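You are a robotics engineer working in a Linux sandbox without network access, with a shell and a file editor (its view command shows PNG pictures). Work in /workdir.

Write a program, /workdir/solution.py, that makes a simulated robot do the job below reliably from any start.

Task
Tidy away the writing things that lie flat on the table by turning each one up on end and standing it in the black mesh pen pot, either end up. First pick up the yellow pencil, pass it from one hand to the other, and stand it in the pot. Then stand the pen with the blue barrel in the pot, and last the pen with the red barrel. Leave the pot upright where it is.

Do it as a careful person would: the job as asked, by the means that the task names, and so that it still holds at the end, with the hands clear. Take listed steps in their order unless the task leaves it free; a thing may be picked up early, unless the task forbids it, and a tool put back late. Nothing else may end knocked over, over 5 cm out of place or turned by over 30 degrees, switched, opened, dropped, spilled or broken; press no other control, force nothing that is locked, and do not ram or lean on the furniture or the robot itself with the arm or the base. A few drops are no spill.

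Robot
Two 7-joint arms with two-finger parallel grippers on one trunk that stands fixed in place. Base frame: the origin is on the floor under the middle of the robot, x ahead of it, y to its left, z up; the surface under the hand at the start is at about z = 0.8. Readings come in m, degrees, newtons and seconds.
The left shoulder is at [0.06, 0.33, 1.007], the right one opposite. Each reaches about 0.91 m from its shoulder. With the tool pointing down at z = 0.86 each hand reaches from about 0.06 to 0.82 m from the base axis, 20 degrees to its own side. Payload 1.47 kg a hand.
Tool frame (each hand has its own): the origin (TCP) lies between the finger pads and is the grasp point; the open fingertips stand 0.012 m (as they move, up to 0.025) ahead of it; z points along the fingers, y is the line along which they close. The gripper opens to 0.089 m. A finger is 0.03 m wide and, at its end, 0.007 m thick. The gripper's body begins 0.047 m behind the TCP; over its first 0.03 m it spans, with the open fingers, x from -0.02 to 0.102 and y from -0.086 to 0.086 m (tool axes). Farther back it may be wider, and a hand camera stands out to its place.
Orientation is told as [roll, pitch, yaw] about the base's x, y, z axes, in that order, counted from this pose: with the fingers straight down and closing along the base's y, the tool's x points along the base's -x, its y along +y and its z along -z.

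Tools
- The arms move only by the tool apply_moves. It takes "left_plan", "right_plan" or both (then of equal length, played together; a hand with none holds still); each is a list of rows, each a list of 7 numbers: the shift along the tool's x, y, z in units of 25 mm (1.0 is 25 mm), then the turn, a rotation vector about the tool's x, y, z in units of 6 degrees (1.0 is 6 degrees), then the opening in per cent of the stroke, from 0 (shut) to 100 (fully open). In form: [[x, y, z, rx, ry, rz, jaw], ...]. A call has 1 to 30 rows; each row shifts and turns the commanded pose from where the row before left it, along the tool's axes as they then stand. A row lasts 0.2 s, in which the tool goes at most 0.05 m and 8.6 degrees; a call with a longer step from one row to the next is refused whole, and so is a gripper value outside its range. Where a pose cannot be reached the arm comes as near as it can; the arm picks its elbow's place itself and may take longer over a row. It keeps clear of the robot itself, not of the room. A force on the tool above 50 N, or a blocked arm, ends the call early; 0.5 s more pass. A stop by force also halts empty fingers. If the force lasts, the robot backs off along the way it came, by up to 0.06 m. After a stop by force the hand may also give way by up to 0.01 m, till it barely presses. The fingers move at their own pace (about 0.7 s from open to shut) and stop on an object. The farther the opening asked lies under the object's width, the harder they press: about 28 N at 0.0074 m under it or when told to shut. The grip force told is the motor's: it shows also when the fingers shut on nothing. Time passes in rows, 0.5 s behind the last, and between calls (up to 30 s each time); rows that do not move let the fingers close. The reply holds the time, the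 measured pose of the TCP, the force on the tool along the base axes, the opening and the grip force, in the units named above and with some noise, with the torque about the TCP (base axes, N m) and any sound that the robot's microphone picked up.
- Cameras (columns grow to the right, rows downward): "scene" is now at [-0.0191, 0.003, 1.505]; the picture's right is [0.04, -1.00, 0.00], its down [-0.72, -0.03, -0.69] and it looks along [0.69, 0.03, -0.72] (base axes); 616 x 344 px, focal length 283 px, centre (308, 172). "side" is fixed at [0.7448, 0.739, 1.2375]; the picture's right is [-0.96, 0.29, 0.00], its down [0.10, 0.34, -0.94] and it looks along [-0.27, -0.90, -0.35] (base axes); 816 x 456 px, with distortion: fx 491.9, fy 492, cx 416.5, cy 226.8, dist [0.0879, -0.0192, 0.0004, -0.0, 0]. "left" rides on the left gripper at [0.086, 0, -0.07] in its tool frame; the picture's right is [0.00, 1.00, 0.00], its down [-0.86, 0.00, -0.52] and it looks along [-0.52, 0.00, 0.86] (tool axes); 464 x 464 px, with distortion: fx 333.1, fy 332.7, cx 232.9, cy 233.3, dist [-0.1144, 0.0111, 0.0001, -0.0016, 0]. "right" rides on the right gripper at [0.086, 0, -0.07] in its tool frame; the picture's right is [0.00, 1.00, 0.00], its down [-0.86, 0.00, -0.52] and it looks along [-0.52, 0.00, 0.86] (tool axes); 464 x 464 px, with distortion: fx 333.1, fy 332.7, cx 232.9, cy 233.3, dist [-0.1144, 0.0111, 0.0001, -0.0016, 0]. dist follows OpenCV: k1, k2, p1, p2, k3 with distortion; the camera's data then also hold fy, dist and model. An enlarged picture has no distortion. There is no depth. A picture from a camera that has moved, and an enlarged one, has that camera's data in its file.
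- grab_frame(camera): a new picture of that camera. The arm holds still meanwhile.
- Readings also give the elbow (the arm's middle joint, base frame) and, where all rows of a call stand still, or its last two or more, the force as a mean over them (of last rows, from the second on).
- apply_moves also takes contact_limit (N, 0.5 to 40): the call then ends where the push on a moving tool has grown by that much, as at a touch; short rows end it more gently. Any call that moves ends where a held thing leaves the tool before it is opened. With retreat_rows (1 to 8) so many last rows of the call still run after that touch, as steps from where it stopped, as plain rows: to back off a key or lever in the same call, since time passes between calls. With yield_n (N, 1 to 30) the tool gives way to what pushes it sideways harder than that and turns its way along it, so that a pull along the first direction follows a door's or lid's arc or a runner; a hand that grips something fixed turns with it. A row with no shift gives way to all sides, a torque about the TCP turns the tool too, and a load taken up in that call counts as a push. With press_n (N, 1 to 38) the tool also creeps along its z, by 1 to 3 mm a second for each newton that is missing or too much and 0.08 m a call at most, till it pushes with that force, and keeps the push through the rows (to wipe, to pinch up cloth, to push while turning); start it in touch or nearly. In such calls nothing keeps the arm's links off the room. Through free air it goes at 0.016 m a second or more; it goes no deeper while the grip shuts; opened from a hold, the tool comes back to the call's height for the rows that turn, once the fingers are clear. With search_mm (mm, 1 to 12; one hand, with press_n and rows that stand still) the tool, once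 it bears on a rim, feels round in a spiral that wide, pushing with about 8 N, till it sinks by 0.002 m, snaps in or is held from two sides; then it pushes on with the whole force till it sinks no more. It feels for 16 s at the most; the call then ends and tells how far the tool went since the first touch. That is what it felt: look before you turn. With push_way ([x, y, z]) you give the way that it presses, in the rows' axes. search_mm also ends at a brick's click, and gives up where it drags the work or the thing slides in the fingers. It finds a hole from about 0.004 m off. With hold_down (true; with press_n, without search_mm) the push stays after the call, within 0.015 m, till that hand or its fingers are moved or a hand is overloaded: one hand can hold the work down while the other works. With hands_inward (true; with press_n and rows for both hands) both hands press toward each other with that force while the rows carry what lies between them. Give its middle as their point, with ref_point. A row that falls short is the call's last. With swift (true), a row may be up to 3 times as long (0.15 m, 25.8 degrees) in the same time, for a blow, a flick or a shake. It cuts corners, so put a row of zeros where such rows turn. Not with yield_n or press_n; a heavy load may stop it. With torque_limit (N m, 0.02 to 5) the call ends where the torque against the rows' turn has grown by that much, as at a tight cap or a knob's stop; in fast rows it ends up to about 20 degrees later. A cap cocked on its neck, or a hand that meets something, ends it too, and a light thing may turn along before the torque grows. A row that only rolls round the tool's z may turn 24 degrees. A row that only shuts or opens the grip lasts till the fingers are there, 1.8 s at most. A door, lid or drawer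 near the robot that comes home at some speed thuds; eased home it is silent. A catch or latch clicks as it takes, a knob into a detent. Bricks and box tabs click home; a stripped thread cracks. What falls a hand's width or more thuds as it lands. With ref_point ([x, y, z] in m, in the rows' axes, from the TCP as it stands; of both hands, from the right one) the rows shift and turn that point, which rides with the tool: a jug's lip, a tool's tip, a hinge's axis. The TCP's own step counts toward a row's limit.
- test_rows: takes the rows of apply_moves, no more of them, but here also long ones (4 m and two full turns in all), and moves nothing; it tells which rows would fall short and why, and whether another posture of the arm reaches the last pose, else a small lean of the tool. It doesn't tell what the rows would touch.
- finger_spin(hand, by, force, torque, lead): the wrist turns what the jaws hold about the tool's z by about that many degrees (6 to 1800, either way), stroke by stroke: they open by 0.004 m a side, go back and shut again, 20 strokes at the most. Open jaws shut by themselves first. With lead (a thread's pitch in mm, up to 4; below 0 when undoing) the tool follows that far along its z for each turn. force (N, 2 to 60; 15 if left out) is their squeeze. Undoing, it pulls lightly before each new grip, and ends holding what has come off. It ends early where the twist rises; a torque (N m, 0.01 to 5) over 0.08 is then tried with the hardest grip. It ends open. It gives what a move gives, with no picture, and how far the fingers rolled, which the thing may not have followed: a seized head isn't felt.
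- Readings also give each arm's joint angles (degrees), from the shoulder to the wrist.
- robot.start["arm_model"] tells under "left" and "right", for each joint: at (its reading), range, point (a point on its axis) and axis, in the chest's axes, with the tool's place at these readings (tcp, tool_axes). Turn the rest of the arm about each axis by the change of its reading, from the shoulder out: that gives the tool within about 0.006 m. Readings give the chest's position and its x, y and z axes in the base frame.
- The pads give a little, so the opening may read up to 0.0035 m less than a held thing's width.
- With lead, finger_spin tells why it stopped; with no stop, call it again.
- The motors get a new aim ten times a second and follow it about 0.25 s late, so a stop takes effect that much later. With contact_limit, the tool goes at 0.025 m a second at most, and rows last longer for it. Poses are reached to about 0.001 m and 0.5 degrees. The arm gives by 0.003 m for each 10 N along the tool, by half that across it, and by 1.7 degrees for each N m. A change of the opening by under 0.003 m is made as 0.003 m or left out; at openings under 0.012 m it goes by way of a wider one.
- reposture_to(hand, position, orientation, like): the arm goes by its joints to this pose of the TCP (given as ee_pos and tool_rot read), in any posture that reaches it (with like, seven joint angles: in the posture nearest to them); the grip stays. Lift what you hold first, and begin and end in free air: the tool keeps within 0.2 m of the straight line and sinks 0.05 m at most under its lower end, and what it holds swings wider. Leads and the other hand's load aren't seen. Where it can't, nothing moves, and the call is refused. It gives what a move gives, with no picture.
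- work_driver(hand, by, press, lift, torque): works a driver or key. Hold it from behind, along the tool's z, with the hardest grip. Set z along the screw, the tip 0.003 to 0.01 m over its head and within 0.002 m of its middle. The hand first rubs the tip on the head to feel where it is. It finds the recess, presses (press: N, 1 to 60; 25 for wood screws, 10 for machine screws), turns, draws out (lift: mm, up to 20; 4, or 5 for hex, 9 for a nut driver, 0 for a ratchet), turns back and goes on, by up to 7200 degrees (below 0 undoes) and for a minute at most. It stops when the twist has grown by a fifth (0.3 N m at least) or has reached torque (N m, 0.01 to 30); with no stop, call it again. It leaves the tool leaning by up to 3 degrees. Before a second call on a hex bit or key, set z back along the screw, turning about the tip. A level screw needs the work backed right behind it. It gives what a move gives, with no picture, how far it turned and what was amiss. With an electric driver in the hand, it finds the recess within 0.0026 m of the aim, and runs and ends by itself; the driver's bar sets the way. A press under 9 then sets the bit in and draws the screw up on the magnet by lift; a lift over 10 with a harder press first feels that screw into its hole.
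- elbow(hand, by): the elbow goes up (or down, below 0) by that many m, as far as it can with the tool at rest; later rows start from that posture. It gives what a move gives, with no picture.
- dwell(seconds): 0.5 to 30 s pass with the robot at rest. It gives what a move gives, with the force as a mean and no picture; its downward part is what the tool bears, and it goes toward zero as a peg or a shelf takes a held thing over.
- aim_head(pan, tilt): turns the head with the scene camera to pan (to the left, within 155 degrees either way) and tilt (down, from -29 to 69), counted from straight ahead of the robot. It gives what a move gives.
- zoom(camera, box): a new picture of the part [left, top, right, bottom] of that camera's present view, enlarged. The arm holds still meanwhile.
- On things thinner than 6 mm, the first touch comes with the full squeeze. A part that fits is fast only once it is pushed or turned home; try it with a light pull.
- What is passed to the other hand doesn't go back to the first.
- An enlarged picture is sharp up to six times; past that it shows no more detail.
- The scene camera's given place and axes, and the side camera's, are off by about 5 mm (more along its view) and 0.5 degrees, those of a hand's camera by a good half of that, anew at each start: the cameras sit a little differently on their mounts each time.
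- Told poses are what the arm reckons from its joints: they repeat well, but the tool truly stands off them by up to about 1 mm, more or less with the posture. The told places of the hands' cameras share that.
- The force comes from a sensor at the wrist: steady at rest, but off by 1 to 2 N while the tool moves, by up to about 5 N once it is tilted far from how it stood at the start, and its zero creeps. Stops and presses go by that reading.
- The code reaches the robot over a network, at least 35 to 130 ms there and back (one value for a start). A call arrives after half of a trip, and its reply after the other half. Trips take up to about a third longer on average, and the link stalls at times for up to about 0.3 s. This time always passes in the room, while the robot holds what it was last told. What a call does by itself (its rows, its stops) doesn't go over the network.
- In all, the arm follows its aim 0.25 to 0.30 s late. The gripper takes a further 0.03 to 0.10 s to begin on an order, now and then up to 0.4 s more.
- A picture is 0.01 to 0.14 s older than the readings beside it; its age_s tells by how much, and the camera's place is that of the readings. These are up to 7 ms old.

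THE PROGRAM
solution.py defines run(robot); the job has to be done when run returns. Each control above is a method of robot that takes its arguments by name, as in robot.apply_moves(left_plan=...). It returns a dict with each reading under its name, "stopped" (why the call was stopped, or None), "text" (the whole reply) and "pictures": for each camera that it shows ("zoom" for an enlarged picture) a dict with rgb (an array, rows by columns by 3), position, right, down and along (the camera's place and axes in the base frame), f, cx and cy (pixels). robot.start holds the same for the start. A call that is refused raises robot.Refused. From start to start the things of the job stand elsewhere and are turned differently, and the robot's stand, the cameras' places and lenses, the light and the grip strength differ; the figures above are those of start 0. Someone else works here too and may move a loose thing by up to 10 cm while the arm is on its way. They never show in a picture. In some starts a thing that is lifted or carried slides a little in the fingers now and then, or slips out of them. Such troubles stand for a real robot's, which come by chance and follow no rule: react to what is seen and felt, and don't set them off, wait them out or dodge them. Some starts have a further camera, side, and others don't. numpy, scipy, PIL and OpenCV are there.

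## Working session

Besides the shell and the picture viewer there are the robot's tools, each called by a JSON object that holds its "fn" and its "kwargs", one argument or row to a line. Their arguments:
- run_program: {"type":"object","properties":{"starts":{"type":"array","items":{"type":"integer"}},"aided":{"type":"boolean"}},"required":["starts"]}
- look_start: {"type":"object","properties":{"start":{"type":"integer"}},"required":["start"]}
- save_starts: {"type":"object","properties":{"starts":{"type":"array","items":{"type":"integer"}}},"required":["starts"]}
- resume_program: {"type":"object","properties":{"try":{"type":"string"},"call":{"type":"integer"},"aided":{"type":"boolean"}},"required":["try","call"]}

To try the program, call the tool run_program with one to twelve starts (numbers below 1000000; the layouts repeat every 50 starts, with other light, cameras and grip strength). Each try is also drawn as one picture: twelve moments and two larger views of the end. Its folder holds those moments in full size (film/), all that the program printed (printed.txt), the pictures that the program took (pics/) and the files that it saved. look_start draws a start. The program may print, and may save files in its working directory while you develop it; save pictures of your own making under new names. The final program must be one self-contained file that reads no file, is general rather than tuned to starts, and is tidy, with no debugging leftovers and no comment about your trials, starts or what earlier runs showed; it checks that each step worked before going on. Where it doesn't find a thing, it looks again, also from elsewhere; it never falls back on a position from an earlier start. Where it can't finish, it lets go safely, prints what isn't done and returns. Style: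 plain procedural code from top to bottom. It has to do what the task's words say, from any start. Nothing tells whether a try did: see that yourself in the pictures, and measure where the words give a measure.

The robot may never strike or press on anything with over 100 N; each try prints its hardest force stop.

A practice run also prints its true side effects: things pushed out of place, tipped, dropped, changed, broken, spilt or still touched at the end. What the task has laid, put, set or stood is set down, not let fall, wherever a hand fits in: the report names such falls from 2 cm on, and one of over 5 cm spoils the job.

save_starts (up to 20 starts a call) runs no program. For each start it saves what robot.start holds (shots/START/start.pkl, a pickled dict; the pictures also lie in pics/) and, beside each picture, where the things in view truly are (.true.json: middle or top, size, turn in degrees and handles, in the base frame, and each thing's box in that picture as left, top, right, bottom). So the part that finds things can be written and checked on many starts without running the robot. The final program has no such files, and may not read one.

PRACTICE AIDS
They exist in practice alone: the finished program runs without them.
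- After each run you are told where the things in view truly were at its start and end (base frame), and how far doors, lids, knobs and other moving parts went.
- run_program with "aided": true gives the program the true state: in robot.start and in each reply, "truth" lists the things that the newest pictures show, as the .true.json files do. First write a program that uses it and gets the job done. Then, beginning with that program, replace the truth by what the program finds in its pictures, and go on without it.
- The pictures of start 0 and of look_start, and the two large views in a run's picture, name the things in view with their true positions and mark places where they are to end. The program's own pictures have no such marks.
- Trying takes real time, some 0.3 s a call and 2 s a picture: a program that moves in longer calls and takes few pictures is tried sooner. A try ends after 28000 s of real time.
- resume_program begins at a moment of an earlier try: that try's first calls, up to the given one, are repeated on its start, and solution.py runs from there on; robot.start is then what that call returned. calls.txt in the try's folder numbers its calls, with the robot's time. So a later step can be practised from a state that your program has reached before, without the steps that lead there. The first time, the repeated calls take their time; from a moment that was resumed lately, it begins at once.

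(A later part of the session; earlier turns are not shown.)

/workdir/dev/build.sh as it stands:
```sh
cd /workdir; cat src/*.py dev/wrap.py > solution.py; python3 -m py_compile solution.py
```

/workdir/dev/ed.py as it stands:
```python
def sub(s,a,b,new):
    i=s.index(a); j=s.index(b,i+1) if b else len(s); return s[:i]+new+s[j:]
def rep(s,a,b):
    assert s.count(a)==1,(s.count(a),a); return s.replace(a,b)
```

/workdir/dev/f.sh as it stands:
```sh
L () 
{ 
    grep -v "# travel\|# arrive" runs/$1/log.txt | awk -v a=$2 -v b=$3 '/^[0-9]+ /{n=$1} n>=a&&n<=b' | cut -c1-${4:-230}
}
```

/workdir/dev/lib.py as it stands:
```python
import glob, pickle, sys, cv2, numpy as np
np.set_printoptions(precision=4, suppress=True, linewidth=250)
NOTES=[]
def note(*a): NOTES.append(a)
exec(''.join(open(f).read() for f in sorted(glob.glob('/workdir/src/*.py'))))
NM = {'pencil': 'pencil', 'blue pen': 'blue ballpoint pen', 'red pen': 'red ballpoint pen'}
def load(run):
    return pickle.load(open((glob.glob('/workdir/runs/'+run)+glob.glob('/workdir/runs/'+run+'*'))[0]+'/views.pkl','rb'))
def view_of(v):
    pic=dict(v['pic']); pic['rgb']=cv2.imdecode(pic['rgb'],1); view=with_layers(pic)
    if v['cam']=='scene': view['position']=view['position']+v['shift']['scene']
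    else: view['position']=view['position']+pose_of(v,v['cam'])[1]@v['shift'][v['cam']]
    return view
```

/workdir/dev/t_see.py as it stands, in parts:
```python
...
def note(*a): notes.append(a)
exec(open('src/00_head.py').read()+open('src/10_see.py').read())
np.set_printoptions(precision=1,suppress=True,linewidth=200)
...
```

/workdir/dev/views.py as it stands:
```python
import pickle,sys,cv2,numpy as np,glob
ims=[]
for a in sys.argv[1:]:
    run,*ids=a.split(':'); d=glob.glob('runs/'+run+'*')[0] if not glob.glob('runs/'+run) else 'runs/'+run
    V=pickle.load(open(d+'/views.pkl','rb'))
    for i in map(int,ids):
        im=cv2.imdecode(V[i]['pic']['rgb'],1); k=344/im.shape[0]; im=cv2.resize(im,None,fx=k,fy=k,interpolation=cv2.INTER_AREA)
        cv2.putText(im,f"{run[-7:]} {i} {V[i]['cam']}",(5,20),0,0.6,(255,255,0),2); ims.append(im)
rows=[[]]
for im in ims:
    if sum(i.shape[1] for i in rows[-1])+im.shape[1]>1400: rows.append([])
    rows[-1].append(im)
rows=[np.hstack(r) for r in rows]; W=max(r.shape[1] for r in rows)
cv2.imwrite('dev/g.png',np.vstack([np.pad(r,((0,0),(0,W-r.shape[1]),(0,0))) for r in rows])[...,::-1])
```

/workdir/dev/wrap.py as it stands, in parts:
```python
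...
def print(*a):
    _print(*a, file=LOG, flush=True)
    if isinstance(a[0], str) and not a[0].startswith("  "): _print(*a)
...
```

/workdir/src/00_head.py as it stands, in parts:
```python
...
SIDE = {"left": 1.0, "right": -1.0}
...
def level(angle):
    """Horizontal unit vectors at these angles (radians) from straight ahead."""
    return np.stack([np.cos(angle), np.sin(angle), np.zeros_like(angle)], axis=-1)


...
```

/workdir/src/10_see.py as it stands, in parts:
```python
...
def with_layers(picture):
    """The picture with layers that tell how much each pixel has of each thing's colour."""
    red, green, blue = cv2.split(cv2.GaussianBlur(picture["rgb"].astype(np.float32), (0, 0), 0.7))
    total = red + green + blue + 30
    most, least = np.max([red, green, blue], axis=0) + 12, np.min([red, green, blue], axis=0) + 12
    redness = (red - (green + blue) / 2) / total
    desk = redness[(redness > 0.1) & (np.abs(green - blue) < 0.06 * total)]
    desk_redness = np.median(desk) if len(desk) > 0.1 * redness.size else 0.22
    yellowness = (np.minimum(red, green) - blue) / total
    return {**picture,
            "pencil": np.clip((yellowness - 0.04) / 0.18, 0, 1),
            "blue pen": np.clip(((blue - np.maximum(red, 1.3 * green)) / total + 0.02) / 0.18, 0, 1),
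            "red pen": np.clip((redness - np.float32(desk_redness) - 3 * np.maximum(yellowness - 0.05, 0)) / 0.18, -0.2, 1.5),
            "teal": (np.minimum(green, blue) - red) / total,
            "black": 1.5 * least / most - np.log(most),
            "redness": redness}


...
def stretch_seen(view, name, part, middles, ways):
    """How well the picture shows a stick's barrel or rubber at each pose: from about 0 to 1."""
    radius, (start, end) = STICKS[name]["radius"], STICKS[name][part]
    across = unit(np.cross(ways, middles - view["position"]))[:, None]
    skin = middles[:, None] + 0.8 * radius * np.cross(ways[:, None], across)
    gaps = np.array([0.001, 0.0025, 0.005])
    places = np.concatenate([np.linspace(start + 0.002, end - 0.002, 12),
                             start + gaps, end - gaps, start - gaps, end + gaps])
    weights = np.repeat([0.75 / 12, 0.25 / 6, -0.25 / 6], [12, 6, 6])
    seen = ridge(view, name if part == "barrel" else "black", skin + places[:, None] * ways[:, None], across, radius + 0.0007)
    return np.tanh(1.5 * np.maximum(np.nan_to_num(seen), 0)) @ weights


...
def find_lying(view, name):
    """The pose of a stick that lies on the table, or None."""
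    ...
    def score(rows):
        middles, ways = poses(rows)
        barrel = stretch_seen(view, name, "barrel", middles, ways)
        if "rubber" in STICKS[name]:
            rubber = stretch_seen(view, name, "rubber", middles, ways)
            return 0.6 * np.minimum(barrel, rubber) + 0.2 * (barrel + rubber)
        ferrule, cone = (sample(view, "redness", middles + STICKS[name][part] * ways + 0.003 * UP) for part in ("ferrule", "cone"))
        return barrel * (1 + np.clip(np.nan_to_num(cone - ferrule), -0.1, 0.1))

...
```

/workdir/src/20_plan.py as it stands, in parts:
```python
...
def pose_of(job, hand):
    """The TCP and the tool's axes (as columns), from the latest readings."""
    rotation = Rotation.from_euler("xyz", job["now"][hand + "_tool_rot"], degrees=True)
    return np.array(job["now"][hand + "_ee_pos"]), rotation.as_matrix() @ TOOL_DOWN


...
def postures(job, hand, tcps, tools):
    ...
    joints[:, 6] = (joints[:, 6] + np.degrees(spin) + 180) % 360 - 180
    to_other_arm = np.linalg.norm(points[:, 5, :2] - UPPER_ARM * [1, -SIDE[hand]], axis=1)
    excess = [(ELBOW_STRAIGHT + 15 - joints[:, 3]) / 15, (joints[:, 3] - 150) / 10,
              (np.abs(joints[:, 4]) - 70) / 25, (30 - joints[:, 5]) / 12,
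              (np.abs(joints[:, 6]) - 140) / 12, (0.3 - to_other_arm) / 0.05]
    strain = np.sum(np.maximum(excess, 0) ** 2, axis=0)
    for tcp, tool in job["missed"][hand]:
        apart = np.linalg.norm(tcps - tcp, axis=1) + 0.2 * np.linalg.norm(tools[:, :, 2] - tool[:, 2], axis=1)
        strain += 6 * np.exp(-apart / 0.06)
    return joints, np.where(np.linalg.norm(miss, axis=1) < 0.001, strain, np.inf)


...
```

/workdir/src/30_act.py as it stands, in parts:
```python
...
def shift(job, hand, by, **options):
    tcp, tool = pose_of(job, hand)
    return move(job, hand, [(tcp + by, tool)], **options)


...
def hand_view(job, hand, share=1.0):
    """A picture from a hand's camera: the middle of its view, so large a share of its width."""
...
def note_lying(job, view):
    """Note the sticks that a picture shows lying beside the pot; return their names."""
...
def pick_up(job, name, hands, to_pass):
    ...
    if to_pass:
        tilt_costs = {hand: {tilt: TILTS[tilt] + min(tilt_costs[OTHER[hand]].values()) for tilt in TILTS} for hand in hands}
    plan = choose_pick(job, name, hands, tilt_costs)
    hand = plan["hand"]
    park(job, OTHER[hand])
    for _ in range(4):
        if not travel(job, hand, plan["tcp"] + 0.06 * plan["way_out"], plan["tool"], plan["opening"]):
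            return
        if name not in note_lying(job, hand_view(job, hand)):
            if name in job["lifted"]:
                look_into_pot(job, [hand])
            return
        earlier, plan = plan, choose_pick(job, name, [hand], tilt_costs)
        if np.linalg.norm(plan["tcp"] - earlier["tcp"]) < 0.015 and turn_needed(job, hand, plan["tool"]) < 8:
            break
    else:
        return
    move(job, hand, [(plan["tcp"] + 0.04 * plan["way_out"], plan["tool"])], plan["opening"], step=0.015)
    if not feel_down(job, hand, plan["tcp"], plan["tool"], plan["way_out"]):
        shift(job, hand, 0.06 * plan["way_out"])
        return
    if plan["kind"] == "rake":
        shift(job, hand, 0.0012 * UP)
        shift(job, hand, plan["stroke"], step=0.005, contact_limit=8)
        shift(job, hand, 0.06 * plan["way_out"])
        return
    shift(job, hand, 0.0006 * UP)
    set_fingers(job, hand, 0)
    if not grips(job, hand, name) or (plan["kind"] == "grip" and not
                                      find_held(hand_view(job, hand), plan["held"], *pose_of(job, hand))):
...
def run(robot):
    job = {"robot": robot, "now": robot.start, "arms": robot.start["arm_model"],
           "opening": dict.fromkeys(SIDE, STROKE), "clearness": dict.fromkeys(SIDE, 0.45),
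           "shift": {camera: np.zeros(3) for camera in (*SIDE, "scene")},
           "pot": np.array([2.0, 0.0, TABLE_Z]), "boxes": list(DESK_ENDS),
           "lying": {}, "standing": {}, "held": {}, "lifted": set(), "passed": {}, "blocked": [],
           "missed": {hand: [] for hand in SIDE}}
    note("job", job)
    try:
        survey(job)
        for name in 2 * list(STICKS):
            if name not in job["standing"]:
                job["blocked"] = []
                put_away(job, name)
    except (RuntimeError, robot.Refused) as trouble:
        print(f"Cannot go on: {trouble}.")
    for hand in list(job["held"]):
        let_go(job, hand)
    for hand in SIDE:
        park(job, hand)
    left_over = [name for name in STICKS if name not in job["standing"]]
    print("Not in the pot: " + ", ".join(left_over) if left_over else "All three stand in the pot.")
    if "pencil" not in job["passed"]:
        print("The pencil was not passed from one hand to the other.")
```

View /workdir/dev/g.png

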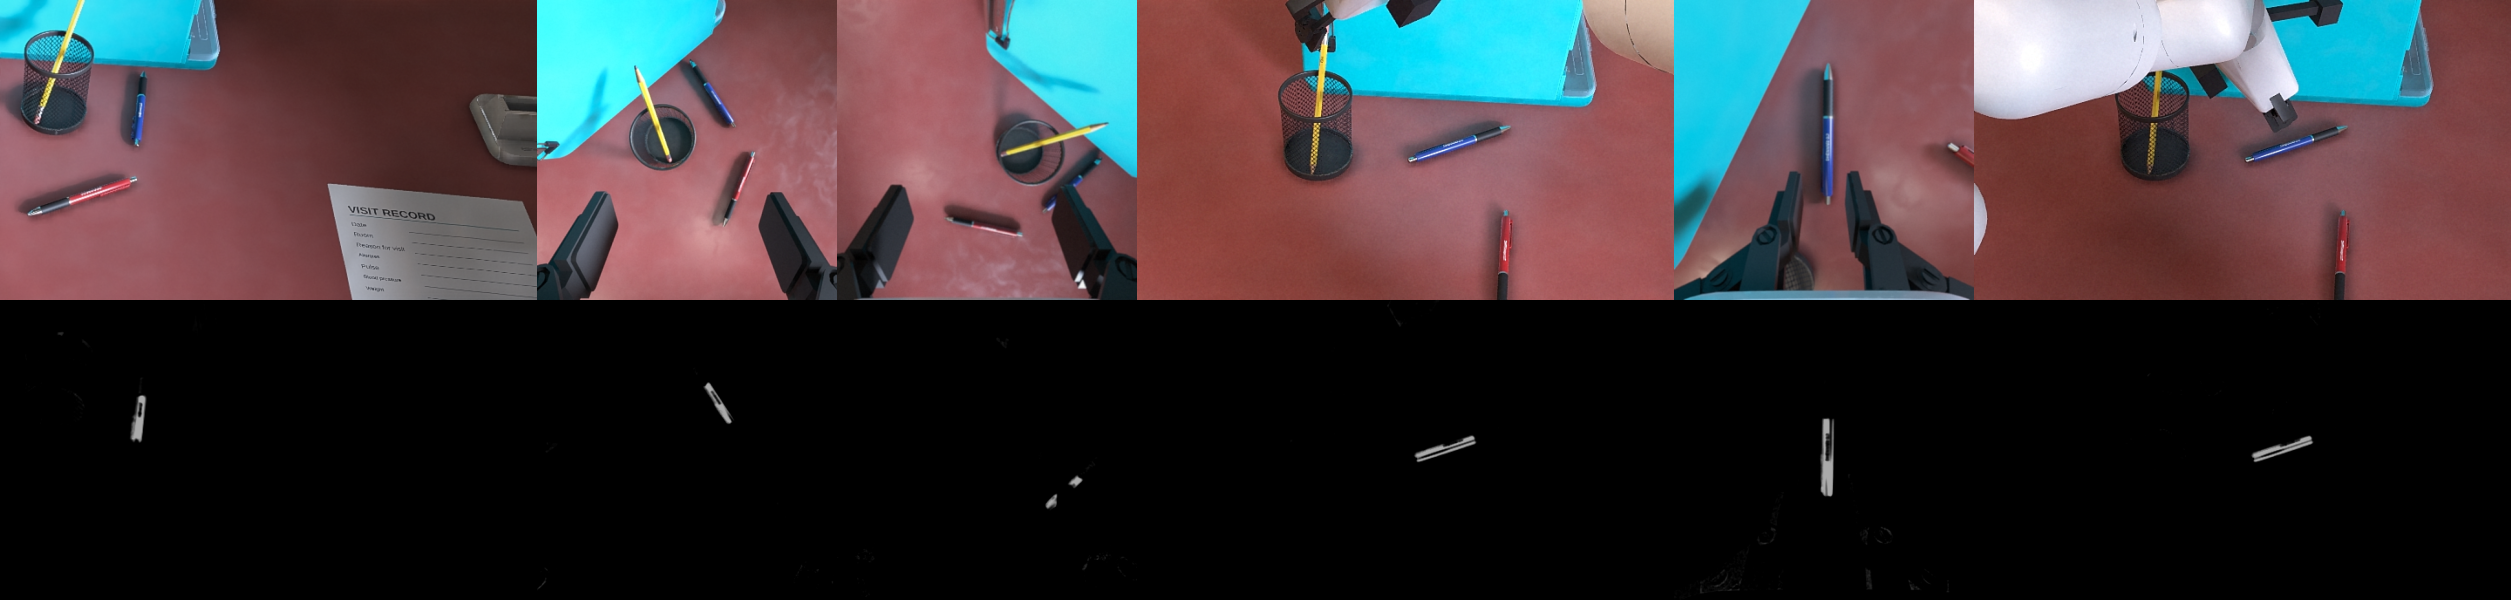

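```bash
cd /workdir && cat dev/t_lying.py && python3 - <<'EOF'
import sys; sys.path.insert(0,'dev')
from ed import *
s=open('src/10_see.py').read()
s=rep(s,'''            "redness": redness}''','''            "rubber": 1.5 * (np.minimum(green, blue) + 12) / most - np.log(red + 12),
            "redness": redness}''')
s=rep(s,'name if part == "barrel" else "black", skin','name if part == "barrel" else part, skin')
open('src/10_see.py','w').write(s)
EOF
(OMP_NUM_THREADS=1 timeout 560 python3 dev/t_lying.py 017 > dev/ly1.txt 2>&1 &  OMP_NUM_THREADS=1 timeout 560 python3 dev/t_lying.py 016 014 > dev/ly2.txt 2>&1; wait); cut -c1-200 dev/ly1.txt dev/ly2.txt
```

```text
import sys; sys.path.insert(0,'dev')
from lib import *
from multiprocessing import Pool
def one(d):
  run=d.split('/')[-1]; V=load(run); out=[]
  for i,v in enumerate(V):
    if not any(w in v['who'] for w in ('locate','pick_up')): continue
    view=view_of(v)
    for name in STICKS:
      if name in v['standing']: continue
      t=v['truth'].get(NM[name]); NOTES.clear(); r=find_lying(view,name)
      val=NOTES[-1][3] if NOTES else 0; e=None; inview=False
      if t and t['centre'][2]<0.81:
        w=level(np.radians(np.float64(t['yaw']))); inview=NM[name] in v['seen'] and np.isfinite(sample(view,name,stick_points(name,np.array(t['centre']),w))).all()
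        if NOTES:
          b=NOTES[-1][2]; dd=(b[:2]-t['centre'][:2])*1000; e=np.array([dd@w[:2],dd@[-w[1],w[0]],(np.degrees(b[2])-t['yaw']+180)%360-180]).round(1)
      ok=e is not None and abs(e[0])<7 and abs(e[1])<5 and abs(e[2])<4
      out.append((run,i,v['cam'],name,round(float(val),2),e,ok,inview,r is not None))
  return out
if __name__=='__main__':
  ds=[d for p in sys.argv[1:] for d in sorted(glob.glob('runs/'+p+'*'))]
  R=[x for o in Pool(2).map(one,ds) for x in o]
  for name in STICKS:
    for cam in ('scene','hand'):
      g=[x for x in R if x[3]==name and x[6] and x[7] and (x[2]=='scene')==(cam=='scene')]
      if g: print(name,cam,len(g),'score pct',np.percentile([x[4] for x in g],[0,10,50]).round(2),'abs err 50/95',np.percentile(np.abs([x[5] for x in g]),[50,95],axis=0).round(1).tolist())
  for x in R:
    if (not x[6] and x[4]>0.35) or (x[7] and not x[8] and x[2]!='scene'): print(*x)
pencil scene 4 score pct [0.84 0.85 0.86] abs err 50/95 [[0.6, 1.3, 0.4], [2.8, 4.0, 0.7]]
pencil hand 20 score pct [0.88 0.89 0.91] abs err 50/95 [[0.8, 0.4, 0.3], [1.5, 0.9, 0.6]]
blue pen scene 54 score pct [0.45 0.61 0.71] abs err 50/95 [[1.6, 0.9, 0.1], [4.0, 2.1, 2.2]]
blue pen hand 47 score pct [0.49 0.64 0.7 ] abs err 50/95 [[1.5, 1.6, 1.3], [3.3, 2.3, 1.9]]
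red pen scene 26 score pct [0.46 0.5  0.78] abs err 50/95 [[0.7, 2.0, 1.0], [4.0, 3.6, 1.7]]
red pen hand 17 score pct [0.42 0.47 0.81] abs err 50/95 [[1.9, 1.0, 1.0], [2.8, 2.8, 3.0]]
017_start34 7 scene pencil 0.43 [  6.5  -0.2 179.3] False False False
017_start34 13 scene pencil 0.57 [-32.3   1.6 179.9] False False True
017_start34 19 scene pencil 0.55 [52.3  1.   0.1] False True True
017_start35 10 scene pencil 0.86 [-1.8  5.  -0. ] False True True
017_start35 25 left red pen 0.0 None False True False
017_start36 6 scene red pen 0.48 [ 0.2 -0.1 -4. ] False True True
017_start36 30 right blue pen 0.38 [-2.2 -0.7  5. ] False True False
017_start36 32 left blue pen 0.0 None False True False
017_start36 32 left red pen 0.42 [ 0.3 -2.  -2.9] True True False
017_start36 33 left red pen 0.0 None False True False
017_start36 36 left red pen 0.0 None False True False
017_start36 37 right blue pen 0.51 [-2.1  9.1  0.4] False True True
017_start36 37 right red pen 0.68 [11.  -2.6 -2.1] False True True
017_start36 40 left blue pen 0.41 [11.9  4.   4.7] False True False
017_start37 21 right blue pen 0.57 [11.   0.9 -0.3] False True True
017_start37 22 scene blue pen 0.41 [12.   1.5  6.1] False True False
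017_start37 24 right blue pen 0.58 [11.3  1.  -0.3] False True True
017_start37 25 scene blue pen 0.46 [14.3  0.3  4.4] False True True
017_start37 27 right blue pen 0.6 [10.4  0.4 -0.3] False True True
017_start37 28 scene blue pen 0.46 [14.5  0.2  4.3] False True True
017_start37 30 right blue pen 0.58 [14.   0.5  0.3] False True True
017_start37 31 scene blue pen 0.46 [14.5  0.2  4.3] False True True
017_start37 32 right blue pen 0.62 [ 9.   0.4 -0.2] False True True
017_start37 33 right blue pen 0.58 [10.9  0.7 -0.1] False True True
017_start37 37 scene red pen 0.49 [ 0.4  0.3 -7.3] False True True
017_start38 6 scene blue pen 0.44 [17.7 -1.1 -0.4] False False False
017_start38 13 scene pencil 0.86 [-6.7  8.4 -0.6] False True True
017_start39 6 scene pencil 0.87 [-3.5 -5.4 -0.1] False True True
017_start39 6 scene blue pen 0.41 [-36.6  -1.8 173. ] False True False
017_start39 6 scene red pen 0.77 [-6.4  5.  -0.2] False True True
017_start39 20 scene red pen 0.78 [-6.4  5.  -0.3] False True True
017_start39 21 right red pen 0.0 None False True False
017_start39 37 scene red pen 0.79 [-6.4  5.  -0.3] False True True
017_start79 7 scene pencil 0.68 [ -0.1  -0.5 179.7] False False True
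pencil scene 15 score pct [0.66 0.77 0.87] abs err 50/95 [[2.3, 1.5, 0.3], [5.3, 4.1, 0.6]]
pencil hand 36 score pct [0.84 0.88 0.92] abs err 50/95 [[1.1, 0.4, 0.4], [2.1, 1.5, 1.3]]
blue pen scene 32 score pct [0.57 0.61 0.78] abs err 50/95 [[1.8, 2.0, 0.9], [3.7, 3.9, 2.5]]
blue pen hand 19 score pct [0.55 0.71 0.78] abs err 50/95 [[0.8, 1.1, 0.9], [2.3, 1.9, 2.4]]
red pen scene 66 score pct [0.59 0.66 0.84] abs err 50/95 [[6.0, 3.3, 0.7], [6.3, 4.8, 2.7]]
red pen hand 22 score pct [0.32 0.72 0.83] abs err 50/95 [[1.7, 1.0, 0.9], [3.3, 2.1, 2.3]]
016_start24 35 scene red pen 0.85 [-5.9  5.1 -0.6] False True True
016_start26 17 right red pen 0.26 [0.4 9.8 9.4] False True False
016_start26 24 right red pen 0.32 [-1.7  1.5 -2.3] True True False
016_start28 6 scene pencil 0.39 [-77.9  -3.1  -0.2] False False False
016_start28 6 scene blue pen 0.65 [-7.  -4.6 -0.4] False True True
016_start28 8 scene blue pen 0.65 [-7.1 -4.5 -0.3] False True True
016_start28 8 scene red pen 0.53 [ 0.5 -7.5 -2.9] False False True
016_start28 9 scene blue pen 0.66 [-7.1 -4.5 -0.2] False True True
016_start28 9 scene red pen 0.69 [ 0.8 -7.1 -1.6] False True True
016_start28 13 scene pencil 0.4 [-71.6  -3.5   0. ] False False False
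016_start28 13 scene blue pen 0.63 [-6.4 -5.2  0.4] False True True
016_start28 13 scene red pen 0.37 [  -9.7   -9.8 -167.7] False False False
016_start28 15 scene blue pen 0.62 [-6.4 -5.2  0.4] False True True
016_start28 15 scene red pen 0.53 [ 0.8 -7.6 -3. ] False False True
016_start28 16 scene blue pen 0.6 [-6.7 -5.1  0.6] False True True
016_start28 16 scene red pen 0.68 [ 0.4 -6.9 -2. ] False True True
016_start28 26 scene blue pen 0.71 [-7.4 -4.7 -0.4] False True True
016_start28 36 scene blue pen 0.71 [-7.4 -4.7 -0.4] False True True
016_start28 38 right red pen 0.45 [ -48.8    1.1 -174. ] False False False
016_start28 48 scene red pen 0.55 [ 0.2 -7.4 -2.6] False False True
016_start29 7 scene pencil 0.89 [ 12.9  -1.6 179.3] False False True
016_start31 9 scene pencil 0.36 [-395.2 -226.4  -64.3] False False False
016_start31 10 scene pencil 0.38 [-395.  -226.9  -64.1] False False False
016_start31 11 scene red pen 0.52 [-3.8  0.3 -5.3] False False True
016_start32 8 scene blue pen 0.81 [ 0.7 -5.8 -2.6] False True True
016_start32 12 scene blue pen 0.81 [ 0.4 -5.1 -0.7] False True True
016_start32 28 left blue pen 0.54 [-11.2  -1.   -1.1] False True True
014_start19 11 left red pen 0.93 [ 1.7 -5.  -0.6] False True True
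014_start23 6 scene pencil 0.59 [   3.3   -1.4 -179.9] False False True
```

```bash
cd /workdir && . dev/f.sh; L 017_start37 55 72 200 | grep -v "# lying red\|zoom\|# pot\|# standing"; python3 dev/views.py 017_start37:20:21:22:32 017_start36:32:36 016_start26:24 016_start28:38
```

```text
  # lying blue pen [0.7635 -0.0857 5.281] 0.7491 err [0.5 -0.7 -0.4]
  # pick blue pen right rake 1.746 (-1 210 -30 0 0.015 0.0076 4.271) 
59 143.3 l 25 park>travel>route [0.5816, 0.4412, 1.1624] w 0.0889 F [-0.2, 0.4, 0.5] q [2, 25, -48, 65, 56, 114, 71]   
60 150.2 r 30 pick_up>travel>route [0.6437, -0.2113, 0.9873] w 0.0495 F [0.4, 0.0, 0.2] q [38, 24, -30, 86, 5, 69, -39]   
61 155.5 r 23 pick_up>travel>route [0.7344, -0.0843, 0.8869] w 0.0495 F [-0.2, -0.8, 0.2] q [36, 42, -14, 78, -21, 44, -112]   
  # lying blue pen [0.7646 -0.0863 5.271] 0.4302 err [1.6 -1.3 -1]
  # lying blue pen [0.775 -0.097 5.428] 0.4682 err [12 -12 8]
  # pick blue pen right rake 2.172 (-1 210 -30 -0.04 0.019 0.0091 3.291) 
64 163.5 r 4 pick_up>travel>route [0.7225, -0.0668, 0.8874] w 0.0495 F [0.5, -1.3, 0.9] q [35, 39, -12, 84, -23, 38, -119]   
  # lying blue pen [0.7635 -0.0855 5.271] 0.5331 err [0.5 -0.5 -1]
  # pick blue pen right rake 1.087 (-1 210 -30 0 0.011 0.0041 4.263) 
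66 166.5 r 4 pick_up>travel>route [0.7306, -0.0862, 0.8859] w 0.0495 F [0.2, -0.4, 0.2] q [36, 42, -14, 80, -22, 44, -112]   
  # lying blue pen [0.7643 -0.0865 5.273] 0.4361 err [1.3 -1.5 -0.9]
  # lying blue pen [0.7746 -0.1008 5.396] 0.4693 err [11.6 -15.8 6.1]
  # pick blue pen right rake 2.004 (-1 210 -30 -0.04 0.019 0.0091 3.298) 
69 174.6 r 4 pick_up>travel>route [0.7237, -0.0682, 0.8857] w 0.0495 F [-0.2, -1.0, 0.2] q [35, 40, -12, 83, -23, 40, -117]   
  # lying blue pen [0.7646 -0.0861 5.271] 0.5207 err [1.6 -1.1 -1]
  # pick blue pen right rake 1.036 (-1 210 -30 0 0.011 0.0041 4.344) 
71 177.6 r 4 pick_up>travel>route [0.7317, -0.0866, 0.8865] w 0.0495 F [0.0, -0.6, 0.2] q [35, 42, -14, 80, -22, 43, -112]   
  # lying blue pen [0.7635 -0.086 5.273] 0.4428 err [0.5 -1 -0.9]
```

View /workdir/dev/g.png

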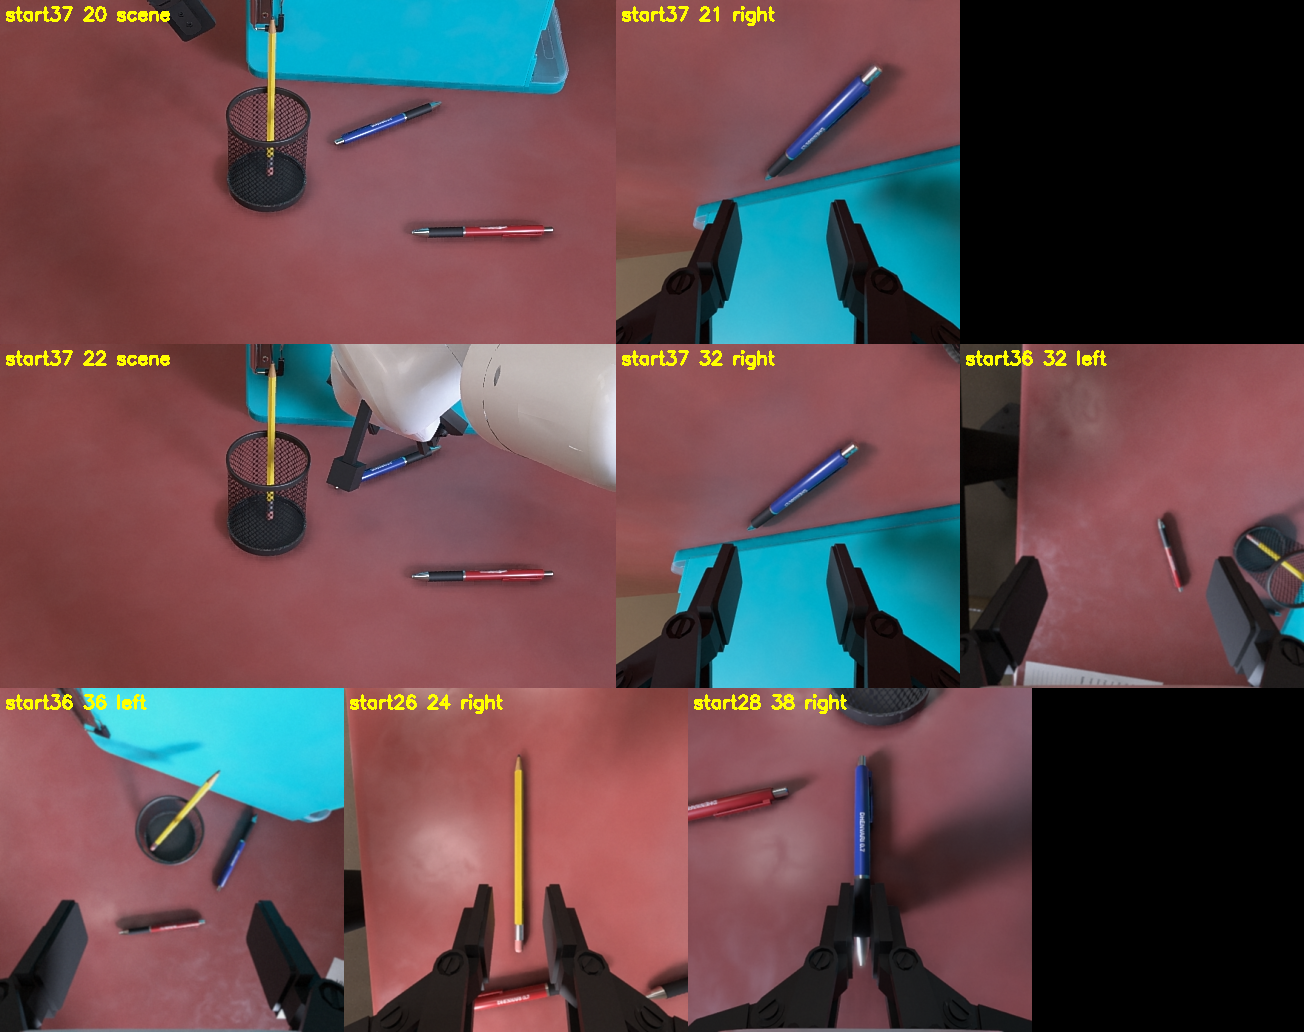

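```bash
cd /workdir && cat > /tmp/c.py <<'EOF'
import sys; sys.path.insert(0,'dev')
from lib import *
cases=[('017_start37',i,'blue pen') for i in (20,21,24,30,32,33,34)]+[('017_start36',i,'blue pen') for i in (18,24,29,30,36)]+[('017_start79',i,'blue pen') for i in (21,27,28,30)]+[('016_start32',28,'blue pen')]+[('017_start36',i,'red pen') for i in (6,24,32)]+[('017_start37',37,'red pen')]
C={r:load(r) for r in {c[0] for c in cases}}
for a,k in ((1,0),(1,1.5),(0.7,1),(0.5,1),(0,1),(0,0)):
    o=[]
    for r,i,name in cases:
        v=C[r][i]; view=view_of(v)
        red, green, blue = cv2.split(cv2.GaussianBlur(view["rgb"].astype(np.float32), (0, 0), 0.7)+12); most=np.max([red,green,blue],0)
        view['rubber']=(1.5*np.minimum(green,blue)/most-np.log(a*red+(1-a)*most)-k*view['blue pen']).astype('f4')
        NOTES.clear(); find_lying(view,name); t=v['truth'][NM[name]]; b=NOTES[-1][2]; w=level(np.radians(np.float64(t['yaw']))); dd=(b[:2]-t['centre'][:2])*1000
        o.append('%d(%d,%d)'%(100*NOTES[-1][3],dd@w[:2],(np.degrees(b[2])-t['yaw']+180)%360-180))
    print(a,k,*o)
EOF
python3 /tmp/c.py
```

```text
1 0 74(0,0) 57(10,0) 57(11,0) 57(13,0) 62(8,0) 58(10,0) 48(0,0) 64(-1,0) 65(-1,0) 63(-3,0) 37(-2,4) 53(-3,0) 48(0,3) 70(-1,0) 71(-1,1) 69(-1,0) 53(-11,-1) 47(0,-4) 46(0,-1) 41(0,-2) 48(0,-7)
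1 1.5 76(0,0) 57(10,0) 57(11,0) 57(13,0) 62(8,0) 58(10,0) 47(0,0) 63(-2,1) 65(-1,0) 63(-4,0) 37(-2,4) 51(-3,0) 48(0,3) 71(-1,0) 71(-1,1) 70(-1,1) 53(-2,0) 47(0,-4) 46(0,-1) 41(0,-2) 48(0,-7)
0.7 1 76(0,0) 55(14,0) 56(14,0) 56(13,0) 59(10,0) 56(13,0) 44(0,0) 57(-1,1) 60(-1,1) 59(-4,0) 37(-2,5) 48(-3,0) 44(0,4) 69(-1,0) 69(-1,1) 66(-1,1) 60(-2,0) 46(0,-4) 44(0,-3) 41(0,-2) 48(0,-7)
0.5 1 76(0,0) 53(14,0) 50(3,2) 56(14,0) 58(2,0) 54(14,0) 42(0,0) 50(-1,2) 54(-1,1) 56(-3,0) 28(4,11) 46(-2,0) 42(0,4) 68(-1,0) 66(0,1) 63(-1,2) 63(-2,0) 45(0,-3) 43(1,-3) 41(0,-2) 47(0,-7)
0 1 74(0,0) 45(3,0) 47(3,0) 46(2,-1) 55(1,0) 47(2,0) 37(0,0) 35(-3,2) 37(-2,2) 48(-3,1) 29(17,10) 42(-2,1) 37(1,6) 64(-1,0) 56(-1,2) 53(-1,2) 68(-2,0) 43(0,-4) 41(0,-3) 41(0,-2) 47(0,-7)
0 0 74(0,0) 45(3,0) 47(3,0) 46(2,-1) 55(1,0) 47(2,0) 37(0,0) 40(-3,2) 40(-3,2) 49(-3,1) 29(17,10) 44(-3,1) 37(1,6) 64(-1,0) 57(-1,2) 53(-1,2) 69(-2,0) 43(0,-4) 41(0,-3) 41(0,-2) 47(0,-7)
```

```bash
cd /workdir && python3 - <<'EOF'
import sys; sys.path.insert(0,'dev')
from ed import *
s=open('src/10_see.py').read()
s=rep(s,'return 0.6 * np.minimum(barrel, rubber) + 0.2 * (barrel + rubber)','return np.maximum(barrel, 0) ** 0.7 * np.maximum(rubber, 0) ** 0.3')
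open('src/10_see.py','w').write(s)
EOF
python3 /tmp/c.py
```

```text
1 0 78(0,0) 67(1,0) 69(1,0) 68(1,0) 74(0,0) 68(1,0) 54(0,0) 64(-1,0) 65(-1,0) 64(-4,0) 38(-2,8) 54(-3,0) 59(-1,0) 76(-2,0) 72(-1,1) 70(-1,2) 69(-1,0) 56(0,-1) 56(0,-1) 43(0,-2) 49(0,-7)
1 1.5 79(0,0) 67(1,0) 69(1,0) 68(1,0) 74(0,0) 68(1,0) 54(0,0) 63(-2,1) 65(-1,0) 63(-4,0) 38(-2,8) 52(-3,0) 59(-1,0) 77(-2,0) 72(-1,1) 70(-1,2) 69(-1,0) 56(0,-1) 56(0,-1) 43(0,-2) 49(0,-7)
0.7 1 79(0,0) 66(1,0) 67(1,0) 67(1,0) 73(1,0) 67(1,0) 52(0,0) 60(-1,0) 62(-1,1) 60(-3,0) 37(-2,6) 50(-3,0) 55(-1,0) 76(-1,0) 70(-1,1) 69(-1,1) 73(-1,0) 54(0,-1) 54(0,-1) 42(0,-2) 49(0,-7)
0.5 1 79(0,0) 65(1,0) 67(1,0) 66(1,-1) 72(1,0) 66(1,0) 51(0,0) 56(-2,1) 58(-1,1) 57(-4,0) 29(4,11) 49(-3,0) 52(-1,0) 75(-1,0) 68(-1,2) 67(-1,2) 75(-1,0) 52(0,-1) 53(0,-1) 42(0,-2) 49(0,-7)
0 1 78(0,0) 64(1,0) 66(1,-1) 65(1,-1) 70(1,0) 66(1,0) 48(0,0) 48(-3,1) 49(-3,1) 53(-4,0) 29(17,10) 47(-3,0) 47(0,4) 73(-1,0) 64(-1,2) 63(-1,2) 78(-1,0) 48(0,-1) 49(0,-1) 42(0,-2) 48(0,-7)
0 0 78(0,0) 64(1,0) 66(1,-1) 65(1,-1) 70(1,0) 66(1,0) 49(0,0) 51(-2,1) 51(-2,1) 53(-4,0) 29(17,10) 48(-3,0) 47(0,4) 73(-1,0) 64(-1,2) 63(-1,2) 78(-1,0) 48(0,-1) 49(0,-1) 42(0,-2) 48(0,-7)
```

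```bash
cd /workdir && python3 - <<'EOF'
import sys; sys.path.insert(0,'dev')
from ed import *
s=open('src/30_act.py').read()
s=rep(s,'''        if name not in note_lying(job, hand_view(job, hand)):
''','''        if name not in note_lying(job, hand_view(job, hand)):
            job["missed"][hand].append(pose_of(job, hand))
''')
s=rep(s,'''plan["way_out"]):
        shift(job, hand, 0.06 * plan["way_out"])
''','''plan["way_out"]):
        job["missed"][hand].append(pose_of(job, hand))
        shift(job, hand, 0.06 * plan["way_out"])
''')
s=rep(s,'''                job["blocked"] = []
''','''                job["blocked"], job["missed"] = [], {hand: [] for hand in SIDE}
''')
open('src/30_act.py','w').write(s)
s=open('src/20_plan.py').read()
s=rep(s,'strain += 6 * np.exp(-apart / 0.06)','strain += 3 * np.exp(-apart / 0.06)')
open('src/20_plan.py','w').write(s)
EOF
bash dev/build.sh; . dev/f.sh; L 017_start38 27 52 150 | grep -v "#\|zoom"; OMP_NUM_THREADS=1 timeout 560 python3 dev/t_lying.py 016 013 012 > dev/ly2.txt 2>&1; head -6 dev/ly2.txt; tail -n +7 dev/ly2.txt | tr -d '[]' | awk '{a=$(NF-5);b=$(NF-4);c=$(NF-3); if (a*a+b*b>150||c*c>30||($3!="scene")) print}'
```

```text
28 63.8 l 3 pick_up [0.516, 0.3182, 0.8689] w 0.028 F [-0.1, 0.6, 0.1] q [101, 16, -92, 142, -36, 27, 96]   
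29 65.8 l 7 pick_up>feel_down [0.5159, 0.3169, 0.843] w 0.028 F [-0.1, 0.6, 0.0] q [90, 20, -80, 143, -34, 23, 97]   
30 67.9 l 7 pick_up>feel_down [0.5165, 0.3167, 0.8329] w 0.028 F [-0.1, 0.7, -0.1] q [87, 22, -77, 143, -33, 20, 98]   
31 69.6 l 11 pick_up>feel_down [0.5162, 0.3163, 0.8291] w 0.028 F [-0.2, 0.7, 0.3] q [86, 22, -76, 143, -33, 19, 98]  stopped in row 6 (left hand): TO
32 70.6 l 2 pick_up>shift [0.5162, 0.3163, 0.8291] w 0.028 F [-0.4, 0.5, 0.2] q [86, 22, -76, 143, -33, 19, 98]   
33 72.0 l 3 pick_up>set_fingers [0.5164, 0.3164, 0.83] w 0.0076 F [0.2, 1.1, 2.0] q [86, 22, -76, 143, -33, 19, 98]   
35 73.8 l 5 pick_up>shift [0.5157, 0.3165, 0.8899] w 0.0076 F [0.2, 0.8, -0.3] q [112, 16, -102, 142, -34, 30, 93] inhand [32 -0 54]  
37 79.2 l 14 travel>unwind>route [0.5163, 0.3181, 1.0796] w 0.0076 F [-0.1, 0.6, -0.2] q [138, 27, -132, 125, -12, 55, 64] inhand [32 -1 55]  
The left arm keeps its posture: it found no way there; nothing moved
38 86.2 l 30 pass_over>travel>route [0.4785, 0.2062, 0.9049] w 0.0076 F [-0.6, -0.5, -0.5] q [139, 1, -137, 134, 45, 56, -117] inhand [32 -1 54]  
39 92.6 r 28 pass_over>travel>route [0.4795, 0.0485, 0.9378] w 0.032 F [-0.2, 0.2, 0.4] q [37, 9, -6, 121, 64, 44, -106]   
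42 93.9 r 2 pass_over [0.4796, 0.0622, 0.9248] w 0.032 F [-0.4, 0.1, 0.5] q [38, 12, -5, 120, 66, 41, -106]   
43 96.5 r 10 pass_over [0.4779, 0.0918, 0.8961] w 0.032 F [0.1, 0.2, 0.8] q [43, 17, -6, 117, 72, 38, -109]   
44 98.2 r 3 pass_over>set_fingers [0.4787, 0.0912, 0.896] w 0.0076 F [1.4, 0.3, 0.7] q [43, 17, -6, 117, 72, 38, -109]   
45 99.6 l 3 pass_over>set_fingers [0.4787, 0.2065, 0.9054] w 0.032 F [-0.7, -0.5, -0.5] q [138, 1, -137, 133, 45, 57, -117]   
46 100.8 l 3 pass_over>shift [0.4789, 0.2419, 0.9539] w 0.032 F [-0.7, -0.2, -0.2] q [138, 6, -144, 129, 42, 68, -117]   
47 103.6 l 10 travel>unwind>route [0.4781, 0.2415, 1.0801] w 0.032 F [-0.8, -0.2, -0.6] q [137, 13, -148, 115, 41, 86, -108]   
49 113.6 l 28 park>travel>route [0.5827, 0.4413, 1.1631] w 0.0888 F [-0.5, -0.3, -0.7] q [-9, 21, -29, 68, 48, 108, 74]   
51 121.2 r 30 bring_over_pot>travel>route [0.6678, 0.0493, 1.0988] w 0.0076 F [-0.4, 0.0, 0.6] q [43, 34, -15, 59, 1, 64, -140] inhand [28 2 51]  
52 123.0 r 6 bring_over_pot>travel>route [0.692, 0.0435, 1.0624] w 0.0076 F [-0.3, 0.4, 0.5] q [46, 35, -17, 65, -8, 56, -143] inhand [28 1 50]  
pencil scene 20 score pct [0.64 0.71 0.84] abs err 50/95 [[2.1, 1.2, 0.2], [5.3, 3.2, 0.6]]
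pencil hand 64 score pct [0.8  0.87 0.91] abs err 50/95 [[0.9, 0.4, 0.3], [2.1, 1.1, 1.0]]
blue pen scene 68 score pct [0.66 0.73 0.81] abs err 50/95 [[1.8, 2.1, 0.8], [3.5, 4.0, 1.9]]
blue pen hand 53 score pct [0.68 0.75 0.82] abs err 50/95 [[0.8, 0.4, 1.0], [2.9, 1.6, 2.0]]
red pen scene 69 score pct [0.58 0.62 0.69] abs err 50/95 [[1.8, 1.2, 0.9], [5.9, 4.0, 1.7]]
red pen hand 46 score pct [0.43 0.66 0.86] abs err 50/95 [[1.4, 1.0, 0.9], [3.4, 2.7, 2.2]]
016_start26 17 right red pen 0.43 -3.   1.1 -1.  True True False
016_start28 6 scene pencil 0.39 -77.9  -3.1  -0.2 False False False
016_start28 6 scene red pen 0.36 -15.9 -11.3 -12.7 False False False
016_start28 10 right red pen 0.41 -48.5  -3.  178.9 False False False
016_start28 13 scene pencil 0.4 -71.6  -3.5   0.  False False False
016_start28 13 scene red pen 0.37   -9.6   -9.5 -167.7 False False False
016_start28 26 scene red pen 0.36 -16.2 -11.3 -12.4 False False False
016_start28 38 right red pen 0.48  -50.7   -0.6 -175.3 False False True
016_start29 7 scene pencil 0.89  12.9  -1.6 179.3 False False True
016_start31 8 scene red pen 0.47  -50.3    0.6 -175.5 False False True
016_start31 9 scene pencil 0.36 -395.2 -226.4  -64.3 False False False
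016_start31 10 scene pencil 0.38 -395.  -226.9  -64.1 False False False
013_start15 12 scene pencil 0.81    8.3    1.8 -179.7 False False True
013_start17 16 scene pencil 0.6 -21.8  -2.5 179.6 False True True
013_start18 31 scene red pen 0.37  -48.9   -2.4 -178.3 False False False
013_start21 9 scene pencil 0.37 -257.9 -199.3  -56.1 False False False
013_start21 10 scene pencil 0.38 -257.7 -199.1  -56.  False False False
013_start21 25 right red pen 0.57  -49.8   -2.  -177.3 False False True
012_start10 8 scene pencil 0.6   11.3    2.9 -179.7 False False True
012_start10 8 scene red pen 0.39  -49.3    2.  -175.9 False False False
012_start10 18 scene red pen 0.39  -49.7    2.  -178.3 False False False
012_start10 24 scene red pen 0.41  -49.2    2.1 -175.7 False False False
012_start10 44 scene red pen 0.4  -49.7    2.6 -175.4 False False False
012_start11 25 right red pen 0.36  -49.1   -0.2 -169.3 False False False
012_start12 12 scene pencil 0.84    9.9   -1.3 -180.  False True True
012_start15 34 right red pen 0.76 -0.9 -6.5 -1.6 False False True
012_start15 43 right red pen 0.73 -0.6 -5.1 -0.9 False True True
012_start15 52 right red pen 0.75 -0.8 -5.3 -0.7 False True True
012_start15 71 right red pen 0.76 -0.6 -5.1 -0.3 False True True
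012_start18 10 scene pencil 0.59    6.2   -0.5 -179.6 False True True
012_start21 17 scene pencil 0.75   23.     2.7 -179.7 False False True
012_start21 25 scene pencil 0.76 13.8  2.4  0.7 False False True
012_start21 39 scene pencil 0.61 -19.3  -2.1 179.9 False False True
012_start21 40 scene pencil 0.61 -19.1  -2.  179.9 False False True
012_start21 43 right blue pen 0.39  -43.9   -3.6 -177.  False False False
012_start21 50 left red pen 0.57  -50.6   -4.5 -179.4 False False True
```

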